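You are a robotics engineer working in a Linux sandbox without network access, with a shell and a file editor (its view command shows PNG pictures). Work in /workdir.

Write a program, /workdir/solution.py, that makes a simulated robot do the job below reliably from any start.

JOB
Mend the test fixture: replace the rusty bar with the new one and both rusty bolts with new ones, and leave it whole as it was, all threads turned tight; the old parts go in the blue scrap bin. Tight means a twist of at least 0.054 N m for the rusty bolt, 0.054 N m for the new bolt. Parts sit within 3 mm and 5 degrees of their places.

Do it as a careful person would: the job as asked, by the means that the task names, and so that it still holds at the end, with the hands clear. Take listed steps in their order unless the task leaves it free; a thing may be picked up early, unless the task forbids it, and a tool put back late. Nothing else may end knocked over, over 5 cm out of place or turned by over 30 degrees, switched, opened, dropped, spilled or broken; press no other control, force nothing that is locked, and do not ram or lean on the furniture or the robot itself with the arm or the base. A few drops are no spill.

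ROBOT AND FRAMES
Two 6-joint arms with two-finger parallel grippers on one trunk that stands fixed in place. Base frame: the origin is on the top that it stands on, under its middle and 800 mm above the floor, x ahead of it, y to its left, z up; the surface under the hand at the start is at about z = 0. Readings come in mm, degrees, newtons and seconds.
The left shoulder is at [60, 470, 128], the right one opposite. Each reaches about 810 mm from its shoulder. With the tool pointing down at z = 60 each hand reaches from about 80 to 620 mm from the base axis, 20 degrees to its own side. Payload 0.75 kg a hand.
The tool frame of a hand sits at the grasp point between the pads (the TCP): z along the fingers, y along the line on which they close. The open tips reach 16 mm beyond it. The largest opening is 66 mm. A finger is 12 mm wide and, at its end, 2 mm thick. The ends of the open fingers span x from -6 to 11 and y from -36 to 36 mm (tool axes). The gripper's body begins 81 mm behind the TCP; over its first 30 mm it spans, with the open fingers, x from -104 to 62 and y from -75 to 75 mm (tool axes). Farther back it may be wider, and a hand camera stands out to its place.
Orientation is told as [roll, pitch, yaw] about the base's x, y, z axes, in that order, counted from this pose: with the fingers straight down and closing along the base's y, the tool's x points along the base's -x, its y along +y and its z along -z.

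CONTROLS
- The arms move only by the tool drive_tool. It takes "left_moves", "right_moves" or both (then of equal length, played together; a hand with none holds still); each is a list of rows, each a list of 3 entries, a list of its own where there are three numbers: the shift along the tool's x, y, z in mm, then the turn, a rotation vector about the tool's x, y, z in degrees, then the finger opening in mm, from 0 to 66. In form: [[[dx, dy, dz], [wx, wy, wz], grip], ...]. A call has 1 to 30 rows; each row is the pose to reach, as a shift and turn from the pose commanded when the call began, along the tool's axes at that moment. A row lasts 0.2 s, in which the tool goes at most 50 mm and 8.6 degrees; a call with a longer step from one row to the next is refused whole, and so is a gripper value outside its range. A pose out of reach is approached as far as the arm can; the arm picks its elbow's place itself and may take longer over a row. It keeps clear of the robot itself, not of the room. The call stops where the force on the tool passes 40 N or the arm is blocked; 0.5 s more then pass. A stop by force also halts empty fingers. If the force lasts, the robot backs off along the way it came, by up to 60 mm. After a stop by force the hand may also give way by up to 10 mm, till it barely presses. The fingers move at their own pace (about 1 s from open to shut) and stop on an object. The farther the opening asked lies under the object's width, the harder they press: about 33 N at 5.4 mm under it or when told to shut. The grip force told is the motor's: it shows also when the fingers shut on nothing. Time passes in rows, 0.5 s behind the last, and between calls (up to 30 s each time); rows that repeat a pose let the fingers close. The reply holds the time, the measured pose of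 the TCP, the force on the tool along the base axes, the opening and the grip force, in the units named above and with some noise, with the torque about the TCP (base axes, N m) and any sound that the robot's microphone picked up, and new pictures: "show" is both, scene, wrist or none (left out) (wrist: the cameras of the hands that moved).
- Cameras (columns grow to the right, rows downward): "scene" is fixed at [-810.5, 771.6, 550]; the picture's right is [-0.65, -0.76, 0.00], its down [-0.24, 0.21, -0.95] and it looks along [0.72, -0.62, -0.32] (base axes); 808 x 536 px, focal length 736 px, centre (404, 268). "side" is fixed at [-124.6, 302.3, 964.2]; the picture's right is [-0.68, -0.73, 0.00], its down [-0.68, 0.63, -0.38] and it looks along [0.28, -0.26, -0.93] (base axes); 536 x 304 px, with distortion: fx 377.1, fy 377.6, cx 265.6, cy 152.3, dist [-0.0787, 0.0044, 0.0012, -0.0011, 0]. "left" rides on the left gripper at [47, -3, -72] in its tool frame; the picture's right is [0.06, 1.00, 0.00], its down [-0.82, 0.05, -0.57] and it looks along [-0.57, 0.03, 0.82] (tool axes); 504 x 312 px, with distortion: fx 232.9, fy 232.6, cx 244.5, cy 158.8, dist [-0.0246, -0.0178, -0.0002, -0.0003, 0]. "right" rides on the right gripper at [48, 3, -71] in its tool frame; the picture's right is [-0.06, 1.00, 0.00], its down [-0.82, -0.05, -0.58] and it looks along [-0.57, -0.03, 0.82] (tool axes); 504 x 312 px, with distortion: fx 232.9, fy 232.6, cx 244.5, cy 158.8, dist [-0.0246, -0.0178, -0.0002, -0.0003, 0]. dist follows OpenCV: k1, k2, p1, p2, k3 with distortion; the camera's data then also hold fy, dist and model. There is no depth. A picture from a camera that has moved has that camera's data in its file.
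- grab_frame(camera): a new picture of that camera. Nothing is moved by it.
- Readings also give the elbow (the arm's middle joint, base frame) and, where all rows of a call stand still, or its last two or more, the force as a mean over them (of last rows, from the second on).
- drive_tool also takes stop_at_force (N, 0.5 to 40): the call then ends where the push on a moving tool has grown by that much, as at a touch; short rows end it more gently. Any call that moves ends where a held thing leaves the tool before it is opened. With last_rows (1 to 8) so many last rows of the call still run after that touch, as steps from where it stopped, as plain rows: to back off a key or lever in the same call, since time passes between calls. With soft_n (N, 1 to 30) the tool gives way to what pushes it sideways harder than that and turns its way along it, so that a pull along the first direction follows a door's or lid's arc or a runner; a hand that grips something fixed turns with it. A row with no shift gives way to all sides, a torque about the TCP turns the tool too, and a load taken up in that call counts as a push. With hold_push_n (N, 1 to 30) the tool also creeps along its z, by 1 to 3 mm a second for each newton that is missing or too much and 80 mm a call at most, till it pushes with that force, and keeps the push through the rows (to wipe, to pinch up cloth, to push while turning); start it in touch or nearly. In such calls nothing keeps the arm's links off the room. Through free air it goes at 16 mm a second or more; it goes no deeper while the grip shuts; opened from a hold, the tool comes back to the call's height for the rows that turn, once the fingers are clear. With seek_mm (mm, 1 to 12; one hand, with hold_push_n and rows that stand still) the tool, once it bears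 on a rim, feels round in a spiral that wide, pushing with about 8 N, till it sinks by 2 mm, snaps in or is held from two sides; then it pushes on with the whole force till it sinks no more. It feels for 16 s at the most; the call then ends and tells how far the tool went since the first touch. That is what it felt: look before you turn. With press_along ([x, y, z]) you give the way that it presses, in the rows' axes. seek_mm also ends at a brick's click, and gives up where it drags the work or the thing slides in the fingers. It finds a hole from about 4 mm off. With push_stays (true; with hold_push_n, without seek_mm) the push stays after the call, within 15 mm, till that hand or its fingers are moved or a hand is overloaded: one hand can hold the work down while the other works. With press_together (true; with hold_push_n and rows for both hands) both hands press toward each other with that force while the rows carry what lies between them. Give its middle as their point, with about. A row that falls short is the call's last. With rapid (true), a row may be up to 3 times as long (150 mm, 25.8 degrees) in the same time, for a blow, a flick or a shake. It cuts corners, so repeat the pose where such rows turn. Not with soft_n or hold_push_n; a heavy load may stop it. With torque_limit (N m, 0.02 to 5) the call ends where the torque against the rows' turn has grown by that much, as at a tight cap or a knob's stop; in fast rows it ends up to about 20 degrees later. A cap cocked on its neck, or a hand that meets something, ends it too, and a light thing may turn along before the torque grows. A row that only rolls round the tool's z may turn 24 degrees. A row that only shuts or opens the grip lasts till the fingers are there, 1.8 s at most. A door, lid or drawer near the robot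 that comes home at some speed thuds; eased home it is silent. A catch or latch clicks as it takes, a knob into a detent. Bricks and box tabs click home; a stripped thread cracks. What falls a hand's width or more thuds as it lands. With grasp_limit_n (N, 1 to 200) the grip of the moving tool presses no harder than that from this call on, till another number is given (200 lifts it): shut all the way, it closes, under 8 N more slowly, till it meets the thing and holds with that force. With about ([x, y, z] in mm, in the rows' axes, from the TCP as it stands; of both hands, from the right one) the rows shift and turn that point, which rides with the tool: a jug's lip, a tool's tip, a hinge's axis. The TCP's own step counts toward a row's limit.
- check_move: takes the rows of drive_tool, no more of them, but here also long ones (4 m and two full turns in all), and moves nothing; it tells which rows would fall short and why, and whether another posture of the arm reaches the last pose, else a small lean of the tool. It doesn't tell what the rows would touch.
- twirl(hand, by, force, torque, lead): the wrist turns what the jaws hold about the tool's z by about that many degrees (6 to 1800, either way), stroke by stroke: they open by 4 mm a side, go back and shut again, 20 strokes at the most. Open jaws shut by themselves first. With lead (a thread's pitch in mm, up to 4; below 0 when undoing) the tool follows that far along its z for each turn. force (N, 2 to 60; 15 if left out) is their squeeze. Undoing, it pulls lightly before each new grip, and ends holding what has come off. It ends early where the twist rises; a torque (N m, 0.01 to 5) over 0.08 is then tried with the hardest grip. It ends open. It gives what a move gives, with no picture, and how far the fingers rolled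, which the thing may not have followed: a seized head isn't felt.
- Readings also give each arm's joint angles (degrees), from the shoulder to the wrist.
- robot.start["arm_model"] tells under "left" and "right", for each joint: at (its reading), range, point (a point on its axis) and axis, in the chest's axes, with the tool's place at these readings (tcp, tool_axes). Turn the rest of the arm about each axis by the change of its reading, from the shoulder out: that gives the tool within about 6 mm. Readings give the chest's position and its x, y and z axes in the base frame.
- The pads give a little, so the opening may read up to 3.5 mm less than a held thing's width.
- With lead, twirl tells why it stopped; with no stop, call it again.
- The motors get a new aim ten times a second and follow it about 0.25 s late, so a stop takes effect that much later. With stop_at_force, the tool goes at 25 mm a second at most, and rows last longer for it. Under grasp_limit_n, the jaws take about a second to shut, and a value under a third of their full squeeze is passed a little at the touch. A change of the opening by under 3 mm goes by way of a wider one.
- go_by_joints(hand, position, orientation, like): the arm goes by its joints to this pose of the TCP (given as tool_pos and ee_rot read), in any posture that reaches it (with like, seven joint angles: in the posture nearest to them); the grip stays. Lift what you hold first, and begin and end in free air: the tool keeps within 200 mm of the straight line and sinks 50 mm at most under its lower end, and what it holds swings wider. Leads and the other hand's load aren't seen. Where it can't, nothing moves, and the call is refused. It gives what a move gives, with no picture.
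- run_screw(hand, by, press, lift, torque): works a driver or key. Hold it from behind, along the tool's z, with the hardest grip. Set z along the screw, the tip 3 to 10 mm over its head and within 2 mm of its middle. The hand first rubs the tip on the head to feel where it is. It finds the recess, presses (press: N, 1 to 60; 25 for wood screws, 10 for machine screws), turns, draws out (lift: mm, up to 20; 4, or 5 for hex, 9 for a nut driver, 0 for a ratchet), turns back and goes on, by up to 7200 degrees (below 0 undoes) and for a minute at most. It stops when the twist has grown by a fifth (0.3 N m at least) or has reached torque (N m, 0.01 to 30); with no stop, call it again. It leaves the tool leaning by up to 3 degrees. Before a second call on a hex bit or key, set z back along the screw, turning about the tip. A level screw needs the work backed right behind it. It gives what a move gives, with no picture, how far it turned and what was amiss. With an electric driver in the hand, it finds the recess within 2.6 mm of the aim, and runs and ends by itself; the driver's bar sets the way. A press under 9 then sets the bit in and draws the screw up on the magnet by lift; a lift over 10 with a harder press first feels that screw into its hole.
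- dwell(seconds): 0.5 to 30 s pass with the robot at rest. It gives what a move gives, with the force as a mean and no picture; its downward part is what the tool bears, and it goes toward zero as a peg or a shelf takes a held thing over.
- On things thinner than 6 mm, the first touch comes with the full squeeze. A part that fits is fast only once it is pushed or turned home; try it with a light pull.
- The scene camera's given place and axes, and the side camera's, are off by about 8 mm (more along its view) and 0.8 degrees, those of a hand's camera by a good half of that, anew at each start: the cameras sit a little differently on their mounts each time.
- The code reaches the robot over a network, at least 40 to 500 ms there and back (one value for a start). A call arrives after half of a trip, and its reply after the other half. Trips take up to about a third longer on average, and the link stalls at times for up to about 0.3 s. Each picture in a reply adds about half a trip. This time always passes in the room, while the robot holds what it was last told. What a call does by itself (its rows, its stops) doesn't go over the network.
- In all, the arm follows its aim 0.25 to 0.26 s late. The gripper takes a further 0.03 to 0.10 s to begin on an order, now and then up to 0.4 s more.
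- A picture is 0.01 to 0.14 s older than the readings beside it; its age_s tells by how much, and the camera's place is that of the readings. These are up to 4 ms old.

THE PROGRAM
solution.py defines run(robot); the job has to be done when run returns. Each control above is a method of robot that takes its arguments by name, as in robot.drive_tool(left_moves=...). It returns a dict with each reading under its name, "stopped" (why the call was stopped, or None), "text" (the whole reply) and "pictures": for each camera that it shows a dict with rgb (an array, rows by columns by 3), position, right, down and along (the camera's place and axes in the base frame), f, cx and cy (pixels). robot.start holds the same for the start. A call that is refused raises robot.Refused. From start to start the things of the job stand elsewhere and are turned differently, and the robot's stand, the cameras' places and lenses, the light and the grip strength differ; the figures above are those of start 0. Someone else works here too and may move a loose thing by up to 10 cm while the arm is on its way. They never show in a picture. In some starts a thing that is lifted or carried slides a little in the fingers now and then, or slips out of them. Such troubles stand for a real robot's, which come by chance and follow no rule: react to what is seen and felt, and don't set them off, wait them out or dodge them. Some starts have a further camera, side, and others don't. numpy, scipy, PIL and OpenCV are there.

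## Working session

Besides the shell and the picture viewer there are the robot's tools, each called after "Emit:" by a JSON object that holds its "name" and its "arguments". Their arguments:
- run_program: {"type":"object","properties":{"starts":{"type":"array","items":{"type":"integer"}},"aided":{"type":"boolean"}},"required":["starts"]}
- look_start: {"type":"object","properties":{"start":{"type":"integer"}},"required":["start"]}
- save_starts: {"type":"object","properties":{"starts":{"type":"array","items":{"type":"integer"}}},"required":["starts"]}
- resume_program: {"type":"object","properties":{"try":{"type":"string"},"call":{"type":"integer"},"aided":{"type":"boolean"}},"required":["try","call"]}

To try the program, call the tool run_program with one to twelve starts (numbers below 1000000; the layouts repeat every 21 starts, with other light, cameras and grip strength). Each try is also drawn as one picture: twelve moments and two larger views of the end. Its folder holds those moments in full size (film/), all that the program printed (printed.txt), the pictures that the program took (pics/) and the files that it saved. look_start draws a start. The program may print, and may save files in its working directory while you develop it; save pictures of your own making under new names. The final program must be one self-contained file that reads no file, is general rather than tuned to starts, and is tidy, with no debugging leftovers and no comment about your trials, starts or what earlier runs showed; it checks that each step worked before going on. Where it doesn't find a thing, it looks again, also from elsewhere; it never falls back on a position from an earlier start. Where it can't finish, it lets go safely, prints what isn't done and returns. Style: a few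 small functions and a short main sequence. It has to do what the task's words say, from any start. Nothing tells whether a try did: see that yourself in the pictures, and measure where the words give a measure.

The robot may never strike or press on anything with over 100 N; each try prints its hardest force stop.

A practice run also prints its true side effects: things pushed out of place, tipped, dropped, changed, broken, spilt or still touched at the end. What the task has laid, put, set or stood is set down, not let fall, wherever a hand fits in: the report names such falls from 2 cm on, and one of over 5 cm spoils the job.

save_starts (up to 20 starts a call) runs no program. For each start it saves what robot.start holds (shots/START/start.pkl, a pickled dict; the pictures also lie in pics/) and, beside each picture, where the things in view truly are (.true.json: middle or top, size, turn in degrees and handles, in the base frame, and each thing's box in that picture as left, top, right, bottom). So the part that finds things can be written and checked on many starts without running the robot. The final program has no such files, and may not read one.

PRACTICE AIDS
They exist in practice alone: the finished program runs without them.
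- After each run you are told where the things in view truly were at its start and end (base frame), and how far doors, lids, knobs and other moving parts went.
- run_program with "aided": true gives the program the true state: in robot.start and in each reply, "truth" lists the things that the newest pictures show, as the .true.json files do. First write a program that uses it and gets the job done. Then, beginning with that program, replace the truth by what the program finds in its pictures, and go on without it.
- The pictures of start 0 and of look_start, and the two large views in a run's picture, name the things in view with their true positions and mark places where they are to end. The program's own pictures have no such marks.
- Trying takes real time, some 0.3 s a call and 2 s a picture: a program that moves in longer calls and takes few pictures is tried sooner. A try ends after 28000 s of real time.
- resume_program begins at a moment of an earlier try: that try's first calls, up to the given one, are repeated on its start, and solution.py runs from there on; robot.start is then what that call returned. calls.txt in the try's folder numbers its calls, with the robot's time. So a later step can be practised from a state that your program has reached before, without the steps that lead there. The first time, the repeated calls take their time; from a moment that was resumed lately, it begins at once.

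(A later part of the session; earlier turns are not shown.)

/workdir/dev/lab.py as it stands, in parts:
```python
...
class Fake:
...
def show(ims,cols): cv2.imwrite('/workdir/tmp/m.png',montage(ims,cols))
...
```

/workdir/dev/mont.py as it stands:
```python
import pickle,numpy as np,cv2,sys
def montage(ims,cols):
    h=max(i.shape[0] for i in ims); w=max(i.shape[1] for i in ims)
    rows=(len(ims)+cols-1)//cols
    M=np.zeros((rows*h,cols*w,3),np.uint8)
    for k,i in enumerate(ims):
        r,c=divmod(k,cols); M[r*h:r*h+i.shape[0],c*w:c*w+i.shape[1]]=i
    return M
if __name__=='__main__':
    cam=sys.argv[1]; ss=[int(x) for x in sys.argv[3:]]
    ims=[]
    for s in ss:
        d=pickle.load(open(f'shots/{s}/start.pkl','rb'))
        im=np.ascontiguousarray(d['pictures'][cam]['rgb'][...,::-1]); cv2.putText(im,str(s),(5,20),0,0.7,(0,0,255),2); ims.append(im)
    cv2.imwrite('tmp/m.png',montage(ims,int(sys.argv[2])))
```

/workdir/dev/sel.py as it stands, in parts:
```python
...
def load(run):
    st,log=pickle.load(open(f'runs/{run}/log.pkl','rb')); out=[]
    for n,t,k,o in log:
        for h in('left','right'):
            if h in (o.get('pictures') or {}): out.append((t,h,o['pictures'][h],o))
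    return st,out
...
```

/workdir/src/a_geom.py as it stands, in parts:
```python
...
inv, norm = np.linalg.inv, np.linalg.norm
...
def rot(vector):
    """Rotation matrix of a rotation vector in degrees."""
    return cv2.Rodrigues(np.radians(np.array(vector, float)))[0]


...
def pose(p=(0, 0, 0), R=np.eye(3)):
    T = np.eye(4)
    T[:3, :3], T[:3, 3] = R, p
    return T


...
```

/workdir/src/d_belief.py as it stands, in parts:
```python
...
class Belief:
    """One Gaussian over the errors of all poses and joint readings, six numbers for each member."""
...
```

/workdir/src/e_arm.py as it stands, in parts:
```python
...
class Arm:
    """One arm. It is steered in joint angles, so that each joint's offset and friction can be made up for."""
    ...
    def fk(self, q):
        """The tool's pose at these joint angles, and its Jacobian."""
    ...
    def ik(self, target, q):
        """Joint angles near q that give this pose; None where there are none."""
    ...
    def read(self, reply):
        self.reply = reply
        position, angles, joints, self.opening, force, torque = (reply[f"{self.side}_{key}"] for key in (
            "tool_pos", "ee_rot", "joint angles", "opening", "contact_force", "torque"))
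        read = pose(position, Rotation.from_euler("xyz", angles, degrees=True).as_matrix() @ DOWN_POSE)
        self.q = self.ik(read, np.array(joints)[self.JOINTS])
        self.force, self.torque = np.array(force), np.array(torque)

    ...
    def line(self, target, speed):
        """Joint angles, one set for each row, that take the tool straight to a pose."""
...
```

View /workdir/tmp/m.png

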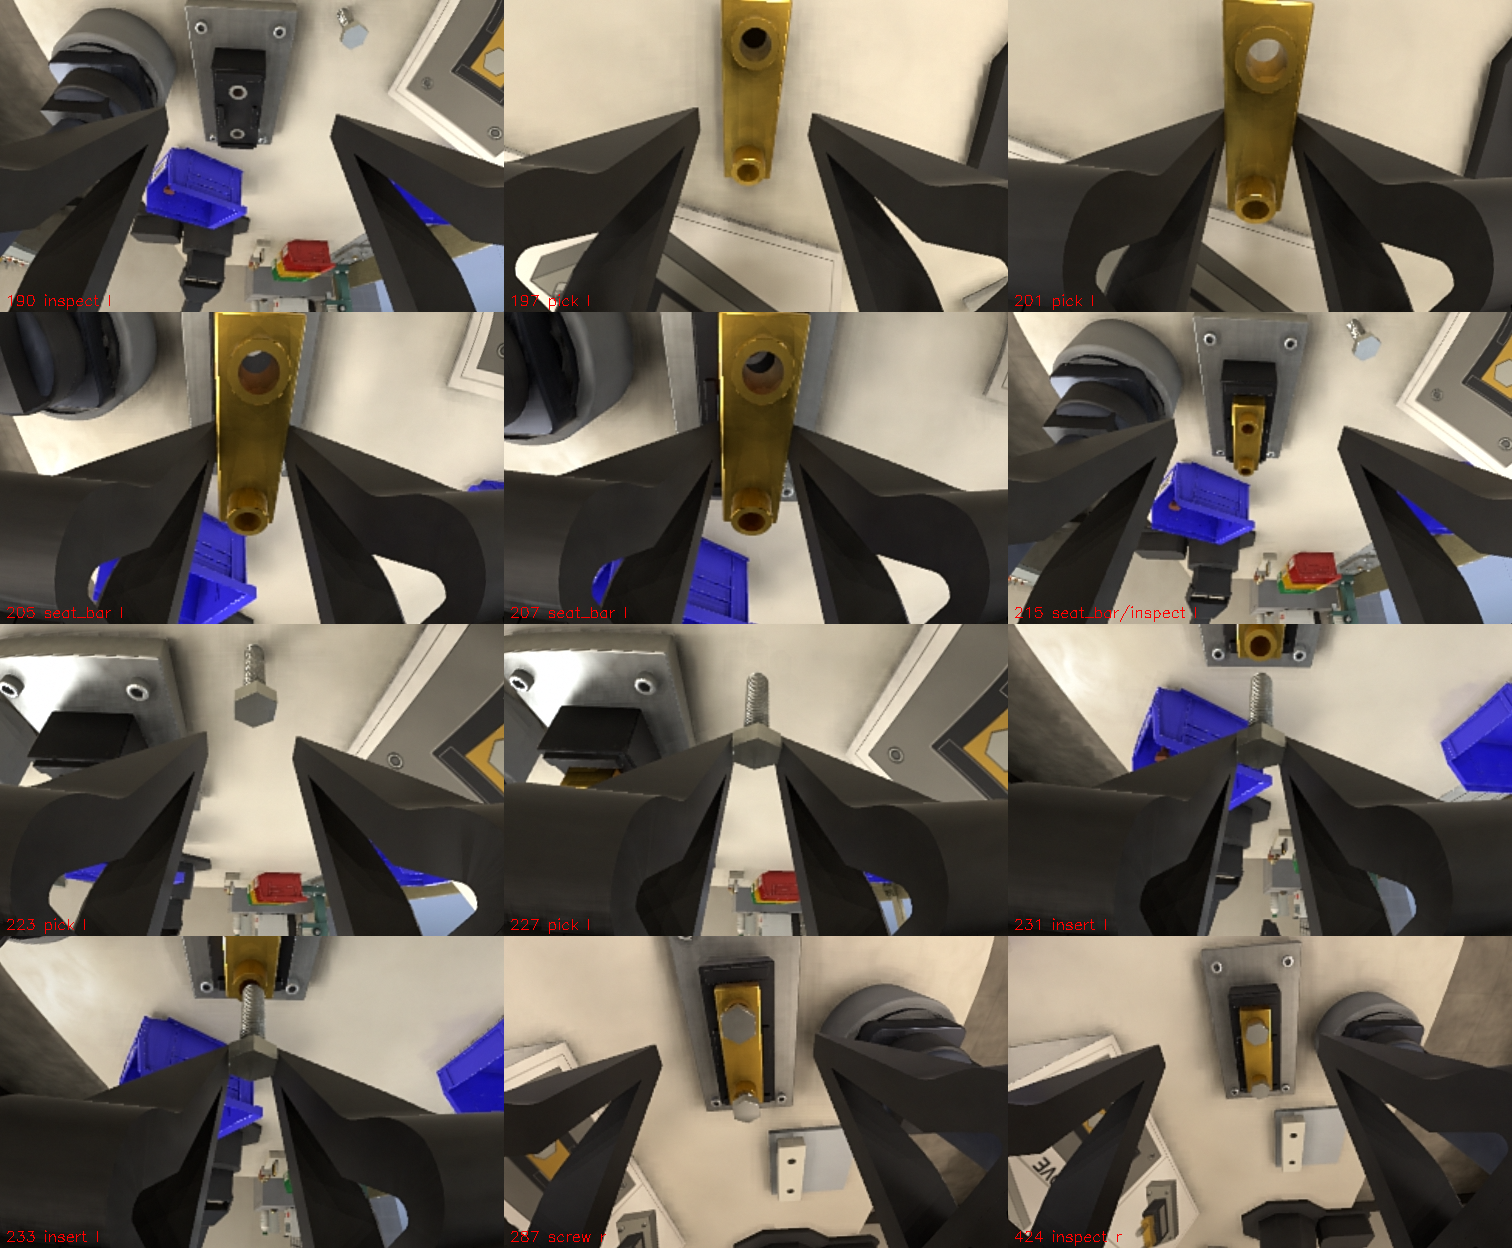

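```bash
cd /workdir/dev && cat >> lab.py <<'E'
def plot(series,title='',size=(760,230),ylim=None):
    W,H=size; im=np.full((H,W,3),255,np.uint8); X=np.concatenate([np.asarray(s[0],float) for s in series]); Y=np.concatenate([np.asarray(s[1],float) for s in series])
    x0,x1=X.min(),X.max()+1e-9; y0,y1=ylim or (Y.min(),Y.max()+1e-9)
    px=lambda x:int(40+(x-x0)/(x1-x0)*(W-50)); py=lambda y:int(H-18-(np.clip(y,y0,y1)-y0)/(y1-y0)*(H-28))
    def ticks(a,b):
        s=10**np.floor(np.log10((b-a)/4)); s*=[1,2,5,10][np.searchsorted([1.5,3.5,7.5],(b-a)/4/s)]; return np.arange(np.ceil(a/s)*s,b,s)
    for y in ticks(y0,y1): cv2.line(im,(40,py(y)),(W,py(y)),(215,)*3); cv2.putText(im,f'{y:.3g}' if abs(y)>1e-9 else '0',(0,py(y)+4),0,.35,(0,0,0))
    for x in ticks(x0,x1): cv2.line(im,(px(x),0),(px(x),H-18),(215,)*3); cv2.putText(im,f'{x:.3g}' if abs(x)>1e-9 else '0',(px(x)-8,H-4),0,.35,(0,0,0))
    for x,y,c,r in series:
        for a,b in zip(x,y): cv2.circle(im,(px(a),py(b)),r,c,-1)
    cv2.putText(im,title,(45,12),0,.45,(0,0,0)); return im
E
cat > t15.py <<'E'
from lab import *
run=sys.argv[1]; st,L=pickle.load(open(f'/workdir/runs/{run}/log.pkl','rb'))
ims={}
for c,h in enumerate(('right','left')):
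    A=Arm(Fake(st),h,Belief()); C=A.fk(A.q)[0]; D=[]
    for i,(name,tag,k,o) in enumerate(L):
        if name!='drive_tool' or h+'_moves' not in k: continue
        rows=k[h+'_moves']; q0=A.q.copy(); A.read(o); R=[C@pose(r[0],rot(r[1])) for r in rows]; C=R[-1]
        if o['stopped']: C=A.fk(A.q)[0]; continue
        if len(rows)>3 and rows[-2]==rows[-3]:
            lead=A.ik(R[-2],A.q); rest=A.ik(R[-1],A.q); D.append((o['t'],A.q-q0,lead-A.q,lead-rest,A.q,A.opening<28))
    t,dq,lag,f,q,held=(np.array(x) for x in zip(*D))
    for r,j in enumerate((0,1,2,4)):
        m=abs(dq[:,j])>.25; up=m&(f[:,j]>0); dn=m&(f[:,j]<0)
        ims[r,c]=plot([(t[up],lag[up,j],(0,0,255),3),(t[dn],lag[dn,j],(255,0,0),3),(t[m],f[m,j],(0,0,0),1),(t[m&held],lag[m&held,j],(0,255,0),1)],f'{h} j{j}',ylim=(-2,2) if j in(1,2) else (-.6,.6))
show([ims[r,c] for r in range(4) for c in range(2)],2)
E
python t15.py 013_start0
```

```text
(no output)
```

View /workdir/tmp/m.png

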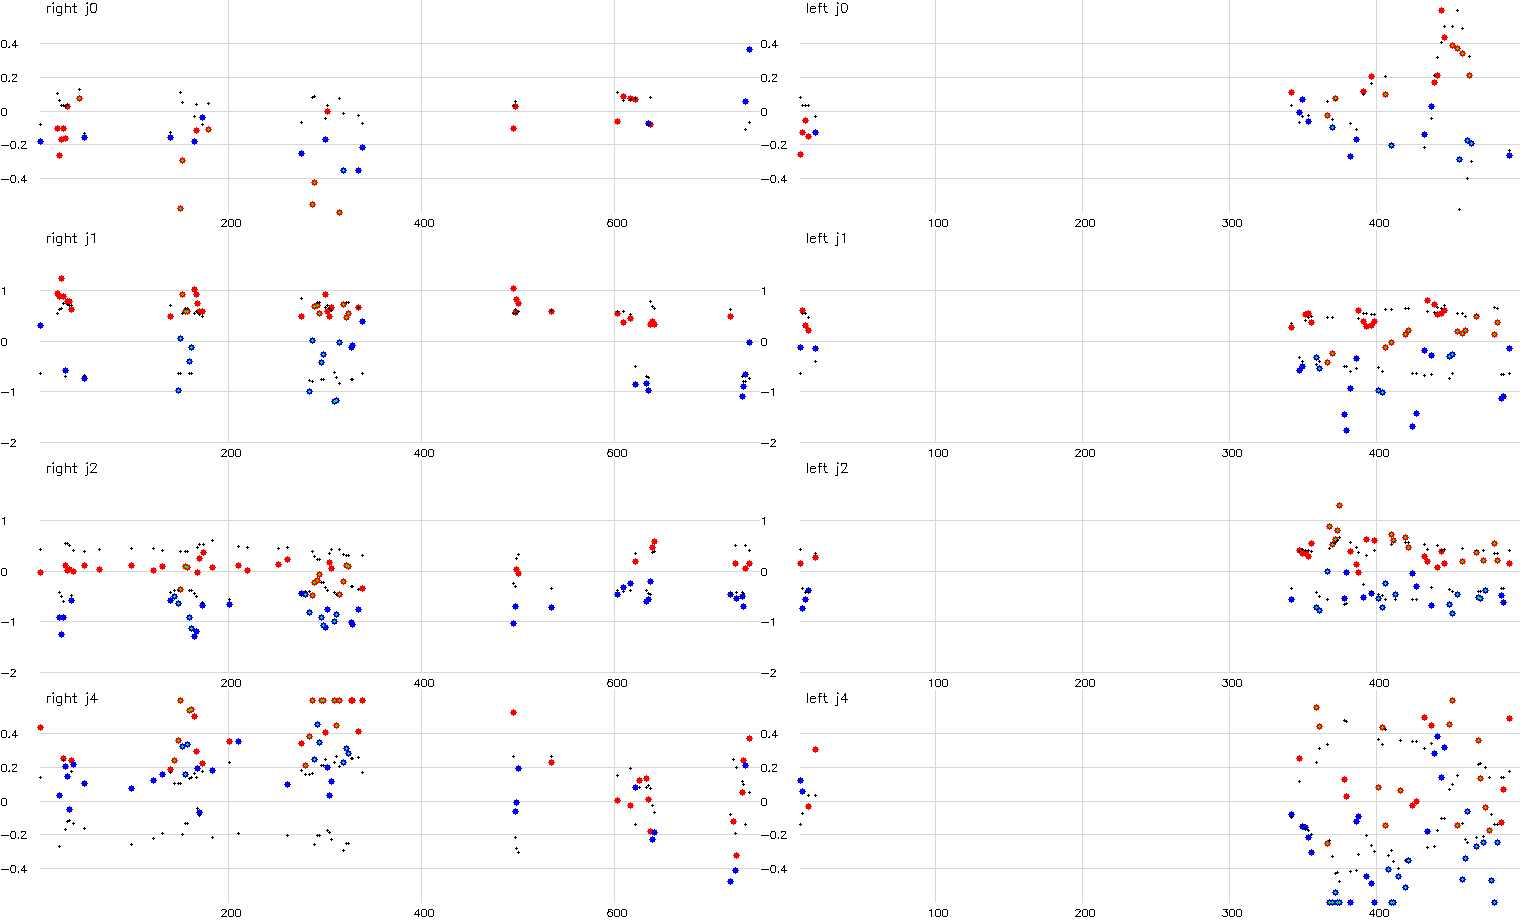

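```bash
cd /workdir/dev && cat > t17.py <<'E'
from lab import *
run=sys.argv[1]; h=sys.argv[2]; st,L=pickle.load(open(f'/workdir/runs/{run}/log.pkl','rb'))
A=Arm(Fake(st),h,Belief()); C=A.fk(A.q)[0]
f=lambda v:' '.join(f'{x:6.2f}' for x in v)
for i,(name,tag,k,o) in enumerate(L):
    if name!='drive_tool' or h+'_moves' not in k: continue
    rows=k[h+'_moves']; q0=A.q.copy(); A.read(o); R=[C@pose(r[0],rot(r[1])) for r in rows]; C=R[-1]
    if o['stopped']: C=A.fk(A.q)[0]; print('stop'); continue
    if not int(sys.argv[3])<=i<int(sys.argv[4]): continue
    rest=A.ik(R[-1],A.q); lead=A.ik(R[-2],A.q) if len(R)>1 else rest; J=[1,2,4]
    print(f'{i:3d} {tag[-8:]:8s} n{len(rows):2d} g{rows[-1][2]:3.0f} q',A.q[J].round().astype(int),'dq',f((A.q-q0)[J]),' lag',f((lead-A.q)[J]),' rest',f((rest-A.q)[J]),'Fz',o[h+'_contact_force'][2], 'z',round(o[h+'_tool_pos'][2]))
E
python t17.py 013_start0 left 0 300
```

```text
  1 survey   n17 g 66 q [-34 120  93] dq -29.52  39.73 -11.48  lag  -0.13   0.14   0.12  rest   0.52  -0.28   0.26 Fz 1.4 z 230
  3 survey   n 6 g 66 q [-19 109  90] dq  15.17 -10.74  -3.62  lag   0.60  -0.75   0.06  rest   0.05  -0.40   0.13 Fz -2.0 z 228
  5 survey   n 6 g 66 q [-4 95 90] dq  14.86 -14.91   0.11  lag   0.31  -0.56   0.04  rest  -0.23  -0.12  -0.02 Fz -1.1 z 228
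  7 survey   n 6 g 66 q [11 75 94] dq  15.33 -19.55   4.02  lag   0.21  -0.38  -0.03  rest  -0.25   0.04  -0.06 Fz -1.3 z 230
  9 survey   n17 g 66 q [-34 120  93] dq -45.09  44.96  -0.53  lag  -0.15   0.26   0.31  rest   0.25  -0.09   0.27 Fz -0.6 z 231
189 inspect  n18 g 66 q [ -3 108  56] dq  30.55 -11.82 -37.61  lag   0.27  -0.56  -0.08  rest  -0.08  -0.21   0.02 Fz -0.3 z 165
191 pick     n21 g 66 q [-23 128  75] dq -19.87  19.94  19.25  lag  -0.59   0.41   0.25  rest  -0.25   0.02   0.14 Fz -0.9 z 150
193 pick     n 4 g 66 q [-24 130  75] dq  -0.76   1.59  -0.41  lag  -0.50   0.34  -0.15  rest  -0.10  -0.07  -0.01 Fz -0.2 z 145
194 pick     n 6 g 66 q [-18 139  59] dq   5.50   9.48 -15.28  lag   0.52   0.36  -0.15  rest   0.11  -0.05   0.01 Fz -0.4 z 78
196 pick     n 5 g 44 q [-12 141  51] dq   5.88   2.32  -8.04  lag   0.54   0.29  -0.21  rest   0.08  -0.11  -0.04 Fz -1.5 z 45
198 pick     n 6 g 44 q [ -8 143  45] dq   4.07   1.91  -6.26  lag   0.37   0.54  -0.31  rest  -0.11   0.16  -0.11 Fz 0.5 z 22
199 pick     n 1 g  0 q [ -8 143  45] dq   0.01  -0.02  -0.10  lag  -0.13   0.17  -0.01  rest  -0.13   0.17  -0.01 Fz 0.9 z 22
200 pick     n 6 g  0 q [-13 141  52] dq  -4.99  -2.44   7.23  lag  -0.32  -0.72   0.56  rest   0.14  -0.30   0.33 Fz -3.3 z 51
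202 seat_bar n 7 g  0 q [-23 129  74] dq  -9.28 -12.32  21.89  lag  -0.54  -0.78   0.44  rest  -0.13  -0.27   0.13 Fz -1.7 z 146
203 seat_bar n21 g  0 q [31 61 89] dq  54.03 -67.65  15.45  lag  -0.43  -0.01  -0.25  rest  -0.88   0.55  -0.58 Fz -0.2 z 141
204 seat_bar n 4 g  0 q [31 65 85] dq   0.01   3.74  -4.06  lag  -1.05   0.88  -0.67  rest  -0.69   0.43  -0.44 Fz -0.9 z 121
206 seat_bar n 5 g  0 q [33 70 78] dq   1.25   5.23  -7.01  lag  -0.24   0.53  -0.75  rest  -0.70  -0.02  -0.42 Fz -4.3 z 83
208 seat_bar n 4 g  0 q [33 71 77] dq  -0.01   1.48  -1.45  lag  -1.03   0.62  -0.55  rest  -0.67   0.04  -0.12 Fz -2.6 z 76
209 seat_bar n 4 g  0 q [33 72 76] dq   0.06   0.43  -0.58  lag  -1.02   0.80  -0.77  rest  -0.57   0.20  -0.34 Fz -3.5 z 73
210 seat_bar n 6 g  0 q [33 72 75] dq   0.01   0.54  -1.09  lag   0.36   1.31  -1.20  rest  -0.14   0.65  -0.73 Fz 3.2 z 70
211 seat_bar n 1 g 38 q [33 72 75] dq  -0.02   0.04  -0.02  lag  -0.12   0.62  -0.71  rest  -0.12   0.62  -0.71 Fz 0.5 z 70
212 seat_bar n 5 g 38 q [32 69 80] dq  -0.84  -3.65   5.07  lag  -1.46  -0.54   0.13  rest  -0.96   0.12  -0.35 Fz 0.2 z 96
213 /inspect n 5 g 66 q [32 61 89] dq  -0.31  -7.72   8.51  lag  -1.76  -0.03   0.03  rest  -1.26   0.63  -0.45 Fz 1.2 z 139
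214 /inspect n 8 g 66 q [ -3 108  55] dq -34.15  47.29 -34.10  lag  -0.94   0.39  -0.71  rest  -0.34  -0.17  -0.29 Fz -2.3 z 161
216 pick     n 8 g 66 q [-15 126  48] dq -12.36  17.36  -7.14  lag  -0.34   0.13  -0.12  rest   0.21  -0.34   0.29 Fz -1.1 z 145
217 pick     n 4 g 66 q [-14 126  47] dq   0.53   0.64  -0.85  lag   0.60  -0.03  -0.09  rest   0.14  -0.39   0.23 Fz -2.8 z 139
219 pick     n 6 g 66 q [ -4 115  47] dq  10.74 -11.75  -0.05  lag   0.38  -0.53   0.13  rest  -0.16  -0.25  -0.09 Fz -1.3 z 142
220 pick     n 5 g 66 q [  1 120  36] dq   4.98   5.91 -10.87  lag   0.29   0.63  -0.45  rest  -0.26   0.32  -0.25 Fz -0.8 z 87
222 pick     n 5 g 35 q [  9 115  33] dq   7.68  -5.93  -2.55  lag   0.31  -0.45  -0.49  rest  -0.21  -0.03  -0.23 Fz -0.1 z 68
224 pick     n 6 g 35 q [ 11 116  29] dq   2.40   1.85  -4.36  lag   0.38   0.60  -0.65  rest  -0.14   0.20  -0.35 Fz -0.1 z 45
225 pick     n 1 g  0 q [ 11 116  29] dq   0.00  -0.00  -0.01  lag  -0.14   0.20  -0.34  rest  -0.14   0.20  -0.34 Fz 1.0 z 45
226 pick     n 6 g  0 q [  8 114  34] dq  -3.01  -2.19   5.45  lag  -0.99  -0.55   0.08  rest  -0.45  -0.08  -0.28 Fz 0.1 z 73
228 insert   n 6 g  0 q [  3 107  47] dq  -5.71  -7.32  12.78  lag  -1.01  -0.73   0.43  rest  -0.41  -0.24   0.10 Fz -1.2 z 143
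229 insert   n 8 g  0 q [17 85 52] dq  14.20 -21.45   4.94  lag  -0.12  -0.26  -0.15  rest  -0.74   0.32  -0.57 Fz 1.0 z 154
230 insert   n 4 g  0 q [17 86 51] dq  -0.03   0.21  -0.59  lag  -1.33   0.68  -0.41  rest  -0.81   0.21  -0.08 Fz -0.8 z 154
232 insert   n 5 g  0 q [18 89 48] dq   0.96   2.92  -3.51  lag  -0.03   0.72  -0.70  rest  -0.65   0.19  -0.41 Fz 0.9 z 131
234 insert   n 4 g  0 q [18 90 46] dq  -0.00   1.16  -1.71  lag  -1.24   0.60  -0.61  rest  -0.66   0.02  -0.25 Fz -1.2 z 126
235 insert   n 4 g  0 q [18 89 46] dq  -0.02  -0.28   0.12  lag  -0.59  -0.47   0.27  rest  -0.59   0.10  -0.10 Fz 1.7 z 128
236 insert   n 4 g  0 q [18 90 46] dq  -0.02   0.24  -0.28  lag  -1.26   0.58  -0.45  rest  -0.65   0.03  -0.04 Fz -0.8 z 127
237 insert   n 4 g  0 q [18 90 46] dq   0.00  -0.04   0.26  lag  -1.30   0.11   0.06  rest  -0.67   0.11  -0.30 Fz 0.0 z 127
238 insert   n 4 g  0 q [18 90 46] dq  -0.09  -0.01  -0.02  lag  -0.53  -0.61   0.26  rest  -0.52  -0.06  -0.06 Fz 0.2 z 128
239 insert   n 6 g  0 q [18 91 45] dq   0.38   0.89  -1.48  lag   0.12   0.67  -0.51  rest  -0.53   0.10  -0.16 Fz -0.7 z 121
240 insert   n 7 g  0 q [19 93 41] dq   1.05   2.12  -3.34  lag   0.20   0.47  -0.35  rest  -0.45  -0.10   0.00 Fz -1.0 z 103
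241 insert   n 1 g 29 q [19 93 42] dq  -0.01  -0.01   0.02  lag  -0.44  -0.09  -0.01  rest  -0.44  -0.09  -0.01 Fz -1.3 z 103
242 insert   n 5 g 29 q [18 89 47] dq  -1.37  -3.80   5.29  lag  -1.70  -0.05  -0.03  rest  -1.04   0.52  -0.38 Fz 0.8 z 132
243 pick     n 4 g 66 q [17 87 49] dq  -0.42  -1.71   2.25  lag  -1.44  -0.30  -0.00  rest  -0.79   0.26  -0.36 Fz 0.9 z 144
244 pick     n25 g 66 q [-51 148  92] dq -68.71  60.98  42.81  lag  -0.19   0.29   0.50  rest   0.50  -0.23   0.18 Fz -0.3 z 144
245 pick     n 4 g 66 q [-51 149  91] dq   0.55   0.82  -0.97  lag   0.80   0.19  -0.18  rest   0.21  -0.23   0.09 Fz 0.5 z 139
247 pick     n 4 g 66 q [-51 148  93] dq  -0.65  -1.08   1.99  lag  -0.28  -0.68   0.45  rest   0.38  -0.37   0.10 Fz -2.0 z 148
248 pick     n 6 g 66 q [-52 148  76] dq  -0.61  -0.08 -16.45  lag   0.73  -0.68   0.28  rest   0.17  -0.27   0.55 Fz -0.5 z 148
249 pick     n 5 g 66 q [-48 158  64] dq   4.03  10.10 -12.33  lag   0.52   0.07   0.38  rest  -0.14  -0.43   0.56 Fz -3.3 z 89
251 pick     n 5 g 35 q [-40 158  48] dq   7.86   0.49 -16.09  lag   0.54   0.39   0.14  rest  -0.11  -0.01   0.24 Fz -1.0 z 72
253 pick     n 6 g 35 q [-35 162  40] dq   4.92   3.84  -7.60  lag   0.61   0.14   0.32  rest  -0.09  -0.29   0.42 Fz -3.9 z 44
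254 pick     n 1 g  0 q [-36 162  40] dq  -0.31  -0.02   0.08  lag   0.22  -0.27   0.34  rest   0.22  -0.27   0.34 Fz -0.7 z 45
255 pick     n 6 g  0 q [-42 158  49] dq  -6.15  -4.08   8.64  lag  -0.31  -0.66   0.45  rest   0.43  -0.28   0.38 Fz -1.0 z 76
257 insert   n 6 g  0 q [-48 147  65] dq  -6.36 -11.44  16.16  lag  -0.28  -0.84   0.60  rest   0.37  -0.43   0.51 Fz -0.8 z 146
258 insert   n13 g  0 q [  7 100  49] dq  55.05 -46.58 -16.38  lag   0.19  -0.47  -0.15  rest  -0.36   0.00  -0.30 Fz 0.6 z 148
259 insert   n 4 g  0 q [  7 100  49] dq  -0.01   0.12  -0.23  lag  -0.89   0.36  -0.23  rest  -0.42  -0.05  -0.17 Fz 0.0 z 148
261 insert   n 5 g  0 q [  7 104  44] dq   0.52   4.00  -5.06  lag   0.15   0.18  -0.47  rest  -0.39  -0.26  -0.33 Fz -2.3 z 126
263 insert   n 4 g  0 q [  8 104  43] dq   0.45  -0.16  -0.77  lag   0.21  -0.52  -0.34  rest  -0.28  -0.10  -0.11 Fz -0.9 z 124
264 insert   n 4 g  0 q [  8 104  43] dq  -0.05   0.15  -0.28  lag  -0.23   0.16  -0.06  rest  -0.23  -0.24   0.18 Fz -1.6 z 124
265 insert   n 4 g  0 q [  8 104  43] dq   0.00   0.01   0.09  lag  -0.81   0.29  -0.32  rest  -0.32  -0.09  -0.13 Fz 0.7 z 124
266 insert   n 4 g  0 q [  8 104  43] dq  -0.04  -0.01   0.05  lag  -0.25  -0.15  -0.05  rest  -0.25  -0.15  -0.06 Fz 0.3 z 124
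267 insert   n 4 g  0 q [  8 104  43] dq   0.07  -0.05  -0.02  lag  -0.32  -0.10  -0.27  rest  -0.32  -0.10  -0.05 Fz 0.8 z 124
268 insert   n 6 g  0 q [  8 105  41] dq   0.28   0.75  -1.34  lag   0.49   0.37  -0.27  rest  -0.01  -0.03  -0.05 Fz -0.5 z 119
269 insert   n 4 g  0 q [  8 104  42] dq  -0.07  -0.59   0.73  lag  -1.05  -0.53   0.36  rest  -0.55  -0.13   0.14 Fz -1.6 z 122
270 insert   n 4 g  0 q [  8 104  44] dq  -0.00  -0.64   1.48  lag  -1.26  -0.55   0.13  rest  -0.76  -0.15  -0.09 Fz -0.6 z 124
272 insert   n 4 g  0 q [  8 104  42] dq  -0.04   0.57  -1.36  lag  -1.07   0.20  -0.25  rest  -0.46  -0.20  -0.04 Fz -0.4 z 123
273 insert   n 4 g  0 q [  8 104  43] dq   0.02  -0.31   0.37  lag  -1.08  -0.39  -0.04  rest  -0.45  -0.01  -0.24 Fz 0.3 z 124
274 insert   n 4 g  0 q [  8 104  42] dq  -0.03   0.20  -0.16  lag  -0.40   0.11  -0.17  rest  -0.40  -0.24  -0.01 Fz -2.0 z 123
275 insert   n 4 g  0 q [  8 104  43] dq   0.02  -0.17   0.34  lag  -0.41  -0.43  -0.18  rest  -0.41  -0.11  -0.31 Fz -1.5 z 124
276 insert   n 4 g  0 q [  8 104  42] dq  -0.05   0.08  -0.28  lag  -1.09   0.33  -0.48  rest  -0.46   0.02  -0.40 Fz 0.9 z 124
277 insert   n 6 g  0 q [  9 105  41] dq   0.62   0.74  -1.38  lag   0.12   0.54  -0.67  rest  -0.53   0.20  -0.53 Fz -0.4 z 116
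278 insert   n 7 g  0 q [ 10 107  38] dq   1.33   1.98  -3.51  lag   0.36   0.21  -0.25  rest  -0.29  -0.13  -0.11 Fz 0.0 z 98
279 insert   n 1 g 29 q [ 10 107  38] dq   0.02  -0.02   0.01  lag  -0.31  -0.11  -0.11  rest  -0.31  -0.11  -0.11 Fz -1.0 z 98
280 insert   n 5 g 29 q [  8 104  43] dq  -2.14  -3.18   5.49  lag  -1.13  -0.49  -0.13  rest  -0.48  -0.15  -0.27 Fz -1.2 z 128
281 /inspect n 4 g 29 q [  7 102  46] dq  -0.97  -1.78   2.83  lag  -1.09  -0.62   0.07  rest  -0.44  -0.28  -0.07 Fz -1.8 z 143
282 /inspect n18 g 29 q [-33 121  91] dq -40.28  18.80  45.39  lag  -0.16   0.14   0.49  rest   0.50  -0.26   0.32 Fz 1.0 z 227
```

```bash
cd /workdir/dev && cat > t18.py <<'E'
from lab import *
def moves(run,h):
    st,L=pickle.load(open(f'/workdir/runs/{run}/log.pkl','rb'))
    if 'arm_model' not in st: return []
    A=Arm(Fake(st),h,Belief()); C=A.fk(A.q)[0]; D=[]
    for i,(name,tag,k,o) in enumerate(L):
        if name!='drive_tool' or h+'_moves' not in k: continue
        rows=k[h+'_moves']; q0=A.q.copy(); A.read(o); R=[C@pose(r[0],rot(r[1])) for r in rows]; C0=C; C=R[-1]
        if o['stopped']: C=A.fk(A.q)[0]; D.append(dict(stop=True)); continue
        if len(rows)>3 and rows[-2]==rows[-3]:
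            lead=A.ik(R[-2],A.q); rest=A.ik(R[-1],A.q); prev=A.ik(R[-5],A.q) if len(R)>4 else q0; T,J=A.fk(A.q)
            D.append(dict(stop=False,i=i,tag=tag,q=A.q,dq=A.q-q0,lag=lead-A.q,sense=np.sign((lead-rest).round(2)),v=abs(lead-prev) if len(R)>4 else abs(A.q-q0),J=J,T=T,g=rows[-1][2],contact=False))
    return D
if __name__=='__main__':
  ims=[]
  for j in(1,2,4):
    for h in('right','left'):
        D=[d for d in moves('013_start0',h) if not d['stop'] and abs(d['dq'][j])>.15 and d['i']<400]
        S=[]
        for s,c in((1,(0,0,255)),(-1,(255,0,0))):
            for slow,r in((1,3),(0,1)):
                E=[d for d in D if d['sense'][j]==s and (d['v'][j]<2.5)==slow]
                S.append(([d['J'][2,j] for d in E],[d['lag'][j] for d in E],c,r))
        ims.append(plot(S,f'{h} j{j} lag vs Jz',size=(760,300)))
  show(ims,2)
E
python t18.py
```

```text
(no output)
```

View /workdir/tmp/m.png

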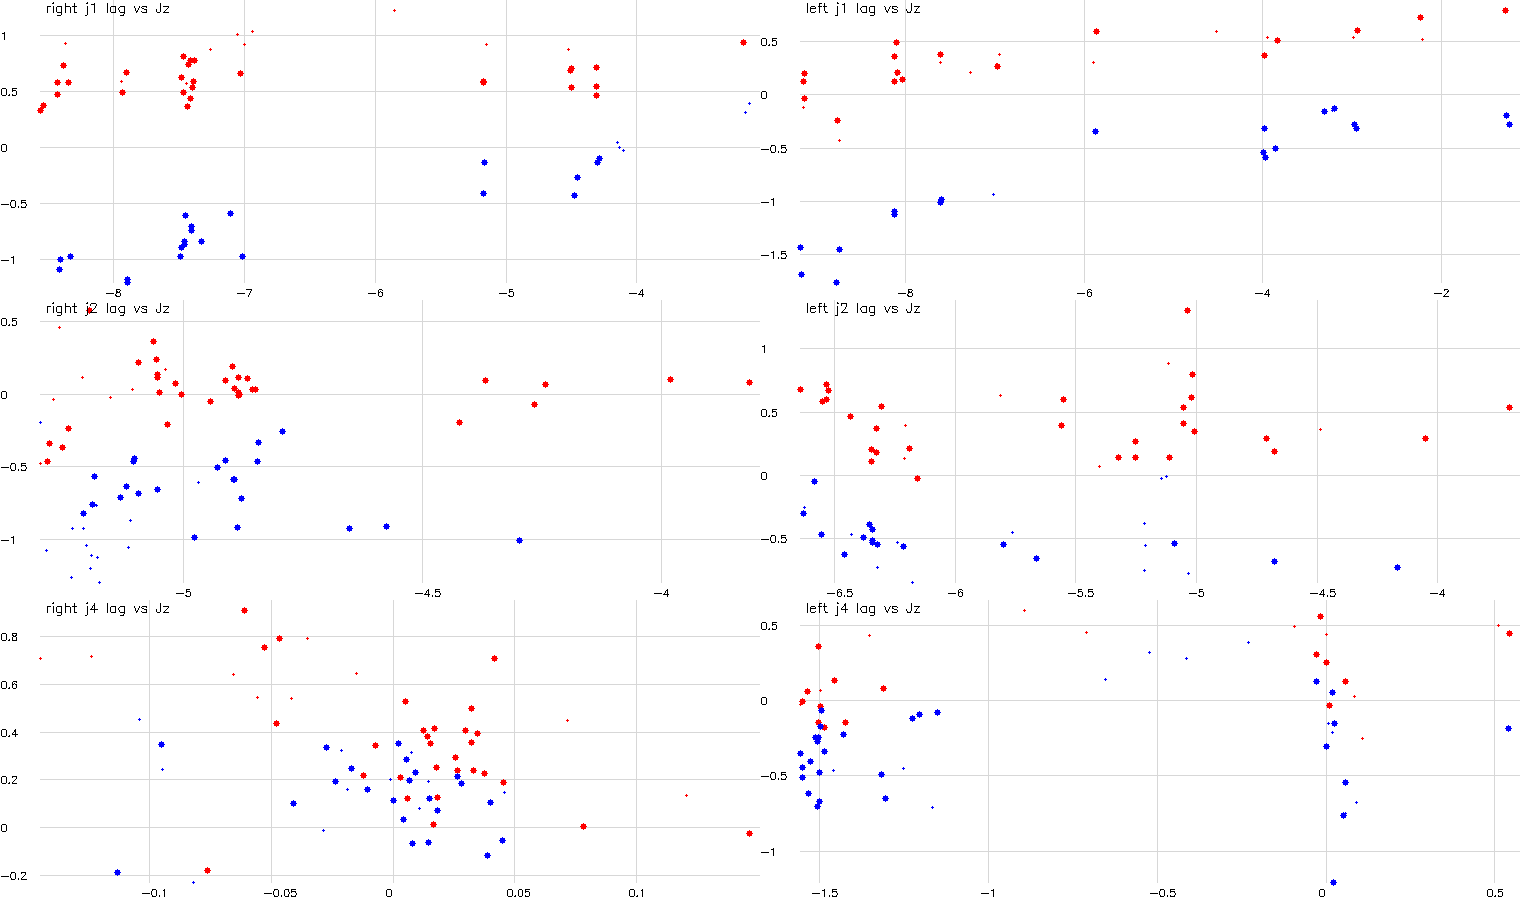

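```bash
cd /workdir/dev && cat > t19.py <<'E'
from t18 import *
data=[(r,h,moves(r,h)) for r,h in [('013_start0','left'),('013_start0','right'),('012_start0','left'),('011_start0','left'),('010_start0','left'),('012_start0','right'),('011_start0','right'),('010_start0','right')]]
print([(r,h,len(D)) for r,h,D in data])
def feats(d,s):
    J,p=d['J'],d['T'][:3,3]-[150,0,150]; load=J[2]/8; load=np.array([0,1,1,1,1,0])*load
    Ad=np.eye(6); Ad[:3,3:]=np.radians(np.cross(np.eye(3),p).T)
    return np.c_[np.linalg.solve(J,Ad),np.eye(6),np.diag(load),np.diag(s),np.diag(s*abs(load))]
def run(P,show_=False):
    tw,rw,sag,fa,fb,r0,rv,q0=np.exp(P[:8]); E=[];W=[]
    for r,h,D in data:
        x=np.r_[np.zeros(12),0,.5,.2,0,0,0, .07,.15,.3,.1,.12,.15, 0,.55,.15,0,0,0]; 
        C=np.diag(np.r_[[tw*2]*3,[tw*.3]*3,[.01]*6,[sag]*6,fa*np.array([.3,1,1,.3,.3,.3]),[fb]*6]**2)
        for d in D:
            if d['stop']: x[:12]=0; C[:12]=0; C[:,:12]=0; C[:6,:6]=np.diag(np.r_[[1]*3,[.2]*3]**2); continue
            if d['i']>400 or d['i'] in(210,) or 'wrench' in d['tag']: continue
            H=feats(d,d['sense']); m=(d['sense']!=0)&(abs(d['dq'])>.04); sc=np.array([.5,1,1,.7,.7,.7])
            C[6:12,6:12]+=np.diag((rw**2*abs(d['dq']).sum()/50+q0**2)*sc**2)
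            e=(d['lag']-H@x); R=((r0**2+(rv*np.minimum(d['v'],6)/5)**2)*sc**2)
            S=H[m]@C@H[m].T+np.diag(R[m]); W.append(np.log(np.linalg.det(S))+e[m]@np.linalg.solve(S,e[m])); K=C@H[m].T@inv(S); x=x+K@e[m]; C=C-K@H[m]@C
            if d['v'].max()<3: E.append(np.r_[e*m,d['J'][:3]@(e*m)])
        if show_ and len(D)>20: print(r,h,'tw',x[:6],'sag',x[12:18],'a',x[18:24],'b',x[24:])
    E=np.array(E)
    if show_: print(len(E),'rms',E.std(0),'90%',np.percentile(abs(E),90,axis=0))
    return np.sum(W)
from scipy.optimize import minimize
P=np.log([1,.1,.4,.15,.15,.1,.2,.02]); print(run(P,True))
r=minimize(run,P,method='Powell',options=dict(maxfev=400,xtol=.05,ftol=1e-3)); print(np.exp(r.x),run(r.x,True))
E
python t19.py
```

```text
Traceback (most recent call last):
  File "/workdir/dev/t19.py", line 2, in <module>
    data=[(r,h,moves(r,h)) for r,h in [('013_start0','left'),('013_start0','right'),('012_start0','left'),('011_start0','left'),('010_start0','left'),('012_start0','right'),('011_start0','right'),('010_start0','right')]]
               ~~~~~^^^^^
  File "/workdir/dev/t18.py", line 5, in moves
    A=Arm(Fake(st),h,Belief()); C=A.fk(A.q)[0]; D=[]
  File "/workdir/src/e_arm.py", line 21, in __init__
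    self.mount = inv(self.fk(self.q)[0]) @ told_camera(robot.start["pictures"][side])
                                                       ~~~~~~~~~~~~~~~~~~~~~~~^^^^^^
KeyError: 'left'
```

```bash
cd /workdir/dev && sed -i "s/    if 'arm_model' not in st: return \[\]/    st={**shot(int(run.split('start')[1])%21),**{k:v for k,v in st.items() if k!='pictures'}}/" t18.py && python t19.py
```

```text
[('013_start0', 'left', 72), ('013_start0', 'right', 100), ('012_start0', 'left', 0), ('011_start0', 'left', 0), ('010_start0', 'left', 0), ('012_start0', 'right', 42), ('011_start0', 'right', 19), ('010_start0', 'right', 12)]
013_start0 left tw [ 0.35  1.79 -7.37  0.66  0.41  0.13] sag [ 0.    1.08  0.78 -0.27 -0.    0.  ] a [0.17 0.29 0.46 0.23 0.21 0.29] b [ 0.    0.37 -0.03  0.64  0.01  0.  ]
013_start0 right tw [0. 0. 0. 0. 0. 0.] sag [ 0.    0.47  0.05 -0.03 -0.03  0.  ] a [0.06 0.08 0.35 0.16 0.14 0.19] b [ 0.    0.71  0.12 -0.    0.    0.  ]
012_start0 right tw [ 1.2   0.48 -1.48 -0.04 -0.1   0.26] sag [ 0.    0.25 -0.01 -0.01 -0.19  0.  ] a [0.17 0.18 0.31 0.16 0.15 0.38] b [ 0.    0.58  0.16  0.   -0.01  0.  ]
105 rms [0.1  0.19 0.18 0.16 0.17 0.24 0.75 0.86 1.68] 90% [0.14 0.28 0.29 0.27 0.28 0.39 1.21 1.49 2.72]
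-1592.1103331032618
013_start0 left tw [-0.63  1.77 -7.17  0.69  0.53  0.05] sag [0.   1.08 0.83 0.2  0.09 0.  ] a [0.16 0.3  0.52 0.22 0.22 0.29] b [ 0.    0.36 -0.11  1.19  0.    0.  ]
013_start0 right tw [0. 0. 0. 0. 0. 0.] sag [ 0.    0.58  0.22 -0.03 -0.04  0.  ] a [0.07 0.02 0.37 0.16 0.14 0.2 ] b [ 0.    0.78  0.07 -0.03  0.02  0.  ]
012_start0 right tw [ 1.32  0.44 -1.55 -0.04 -0.09  0.25] sag [ 0.    0.23 -0.   -0.01 -0.14  0.  ] a [0.18 0.17 0.3  0.16 0.15 0.41] b [ 0.    0.6   0.16  0.   -0.02  0.  ]
105 rms [0.1  0.2  0.18 0.14 0.16 0.24 0.75 0.89 1.84] 90% [0.17 0.28 0.3  0.26 0.27 0.39 1.16 1.63 2.8 ]
[1.53 0.03 0.58 0.29 0.44 0.18 0.19 0.07] -2242.472132161225
```

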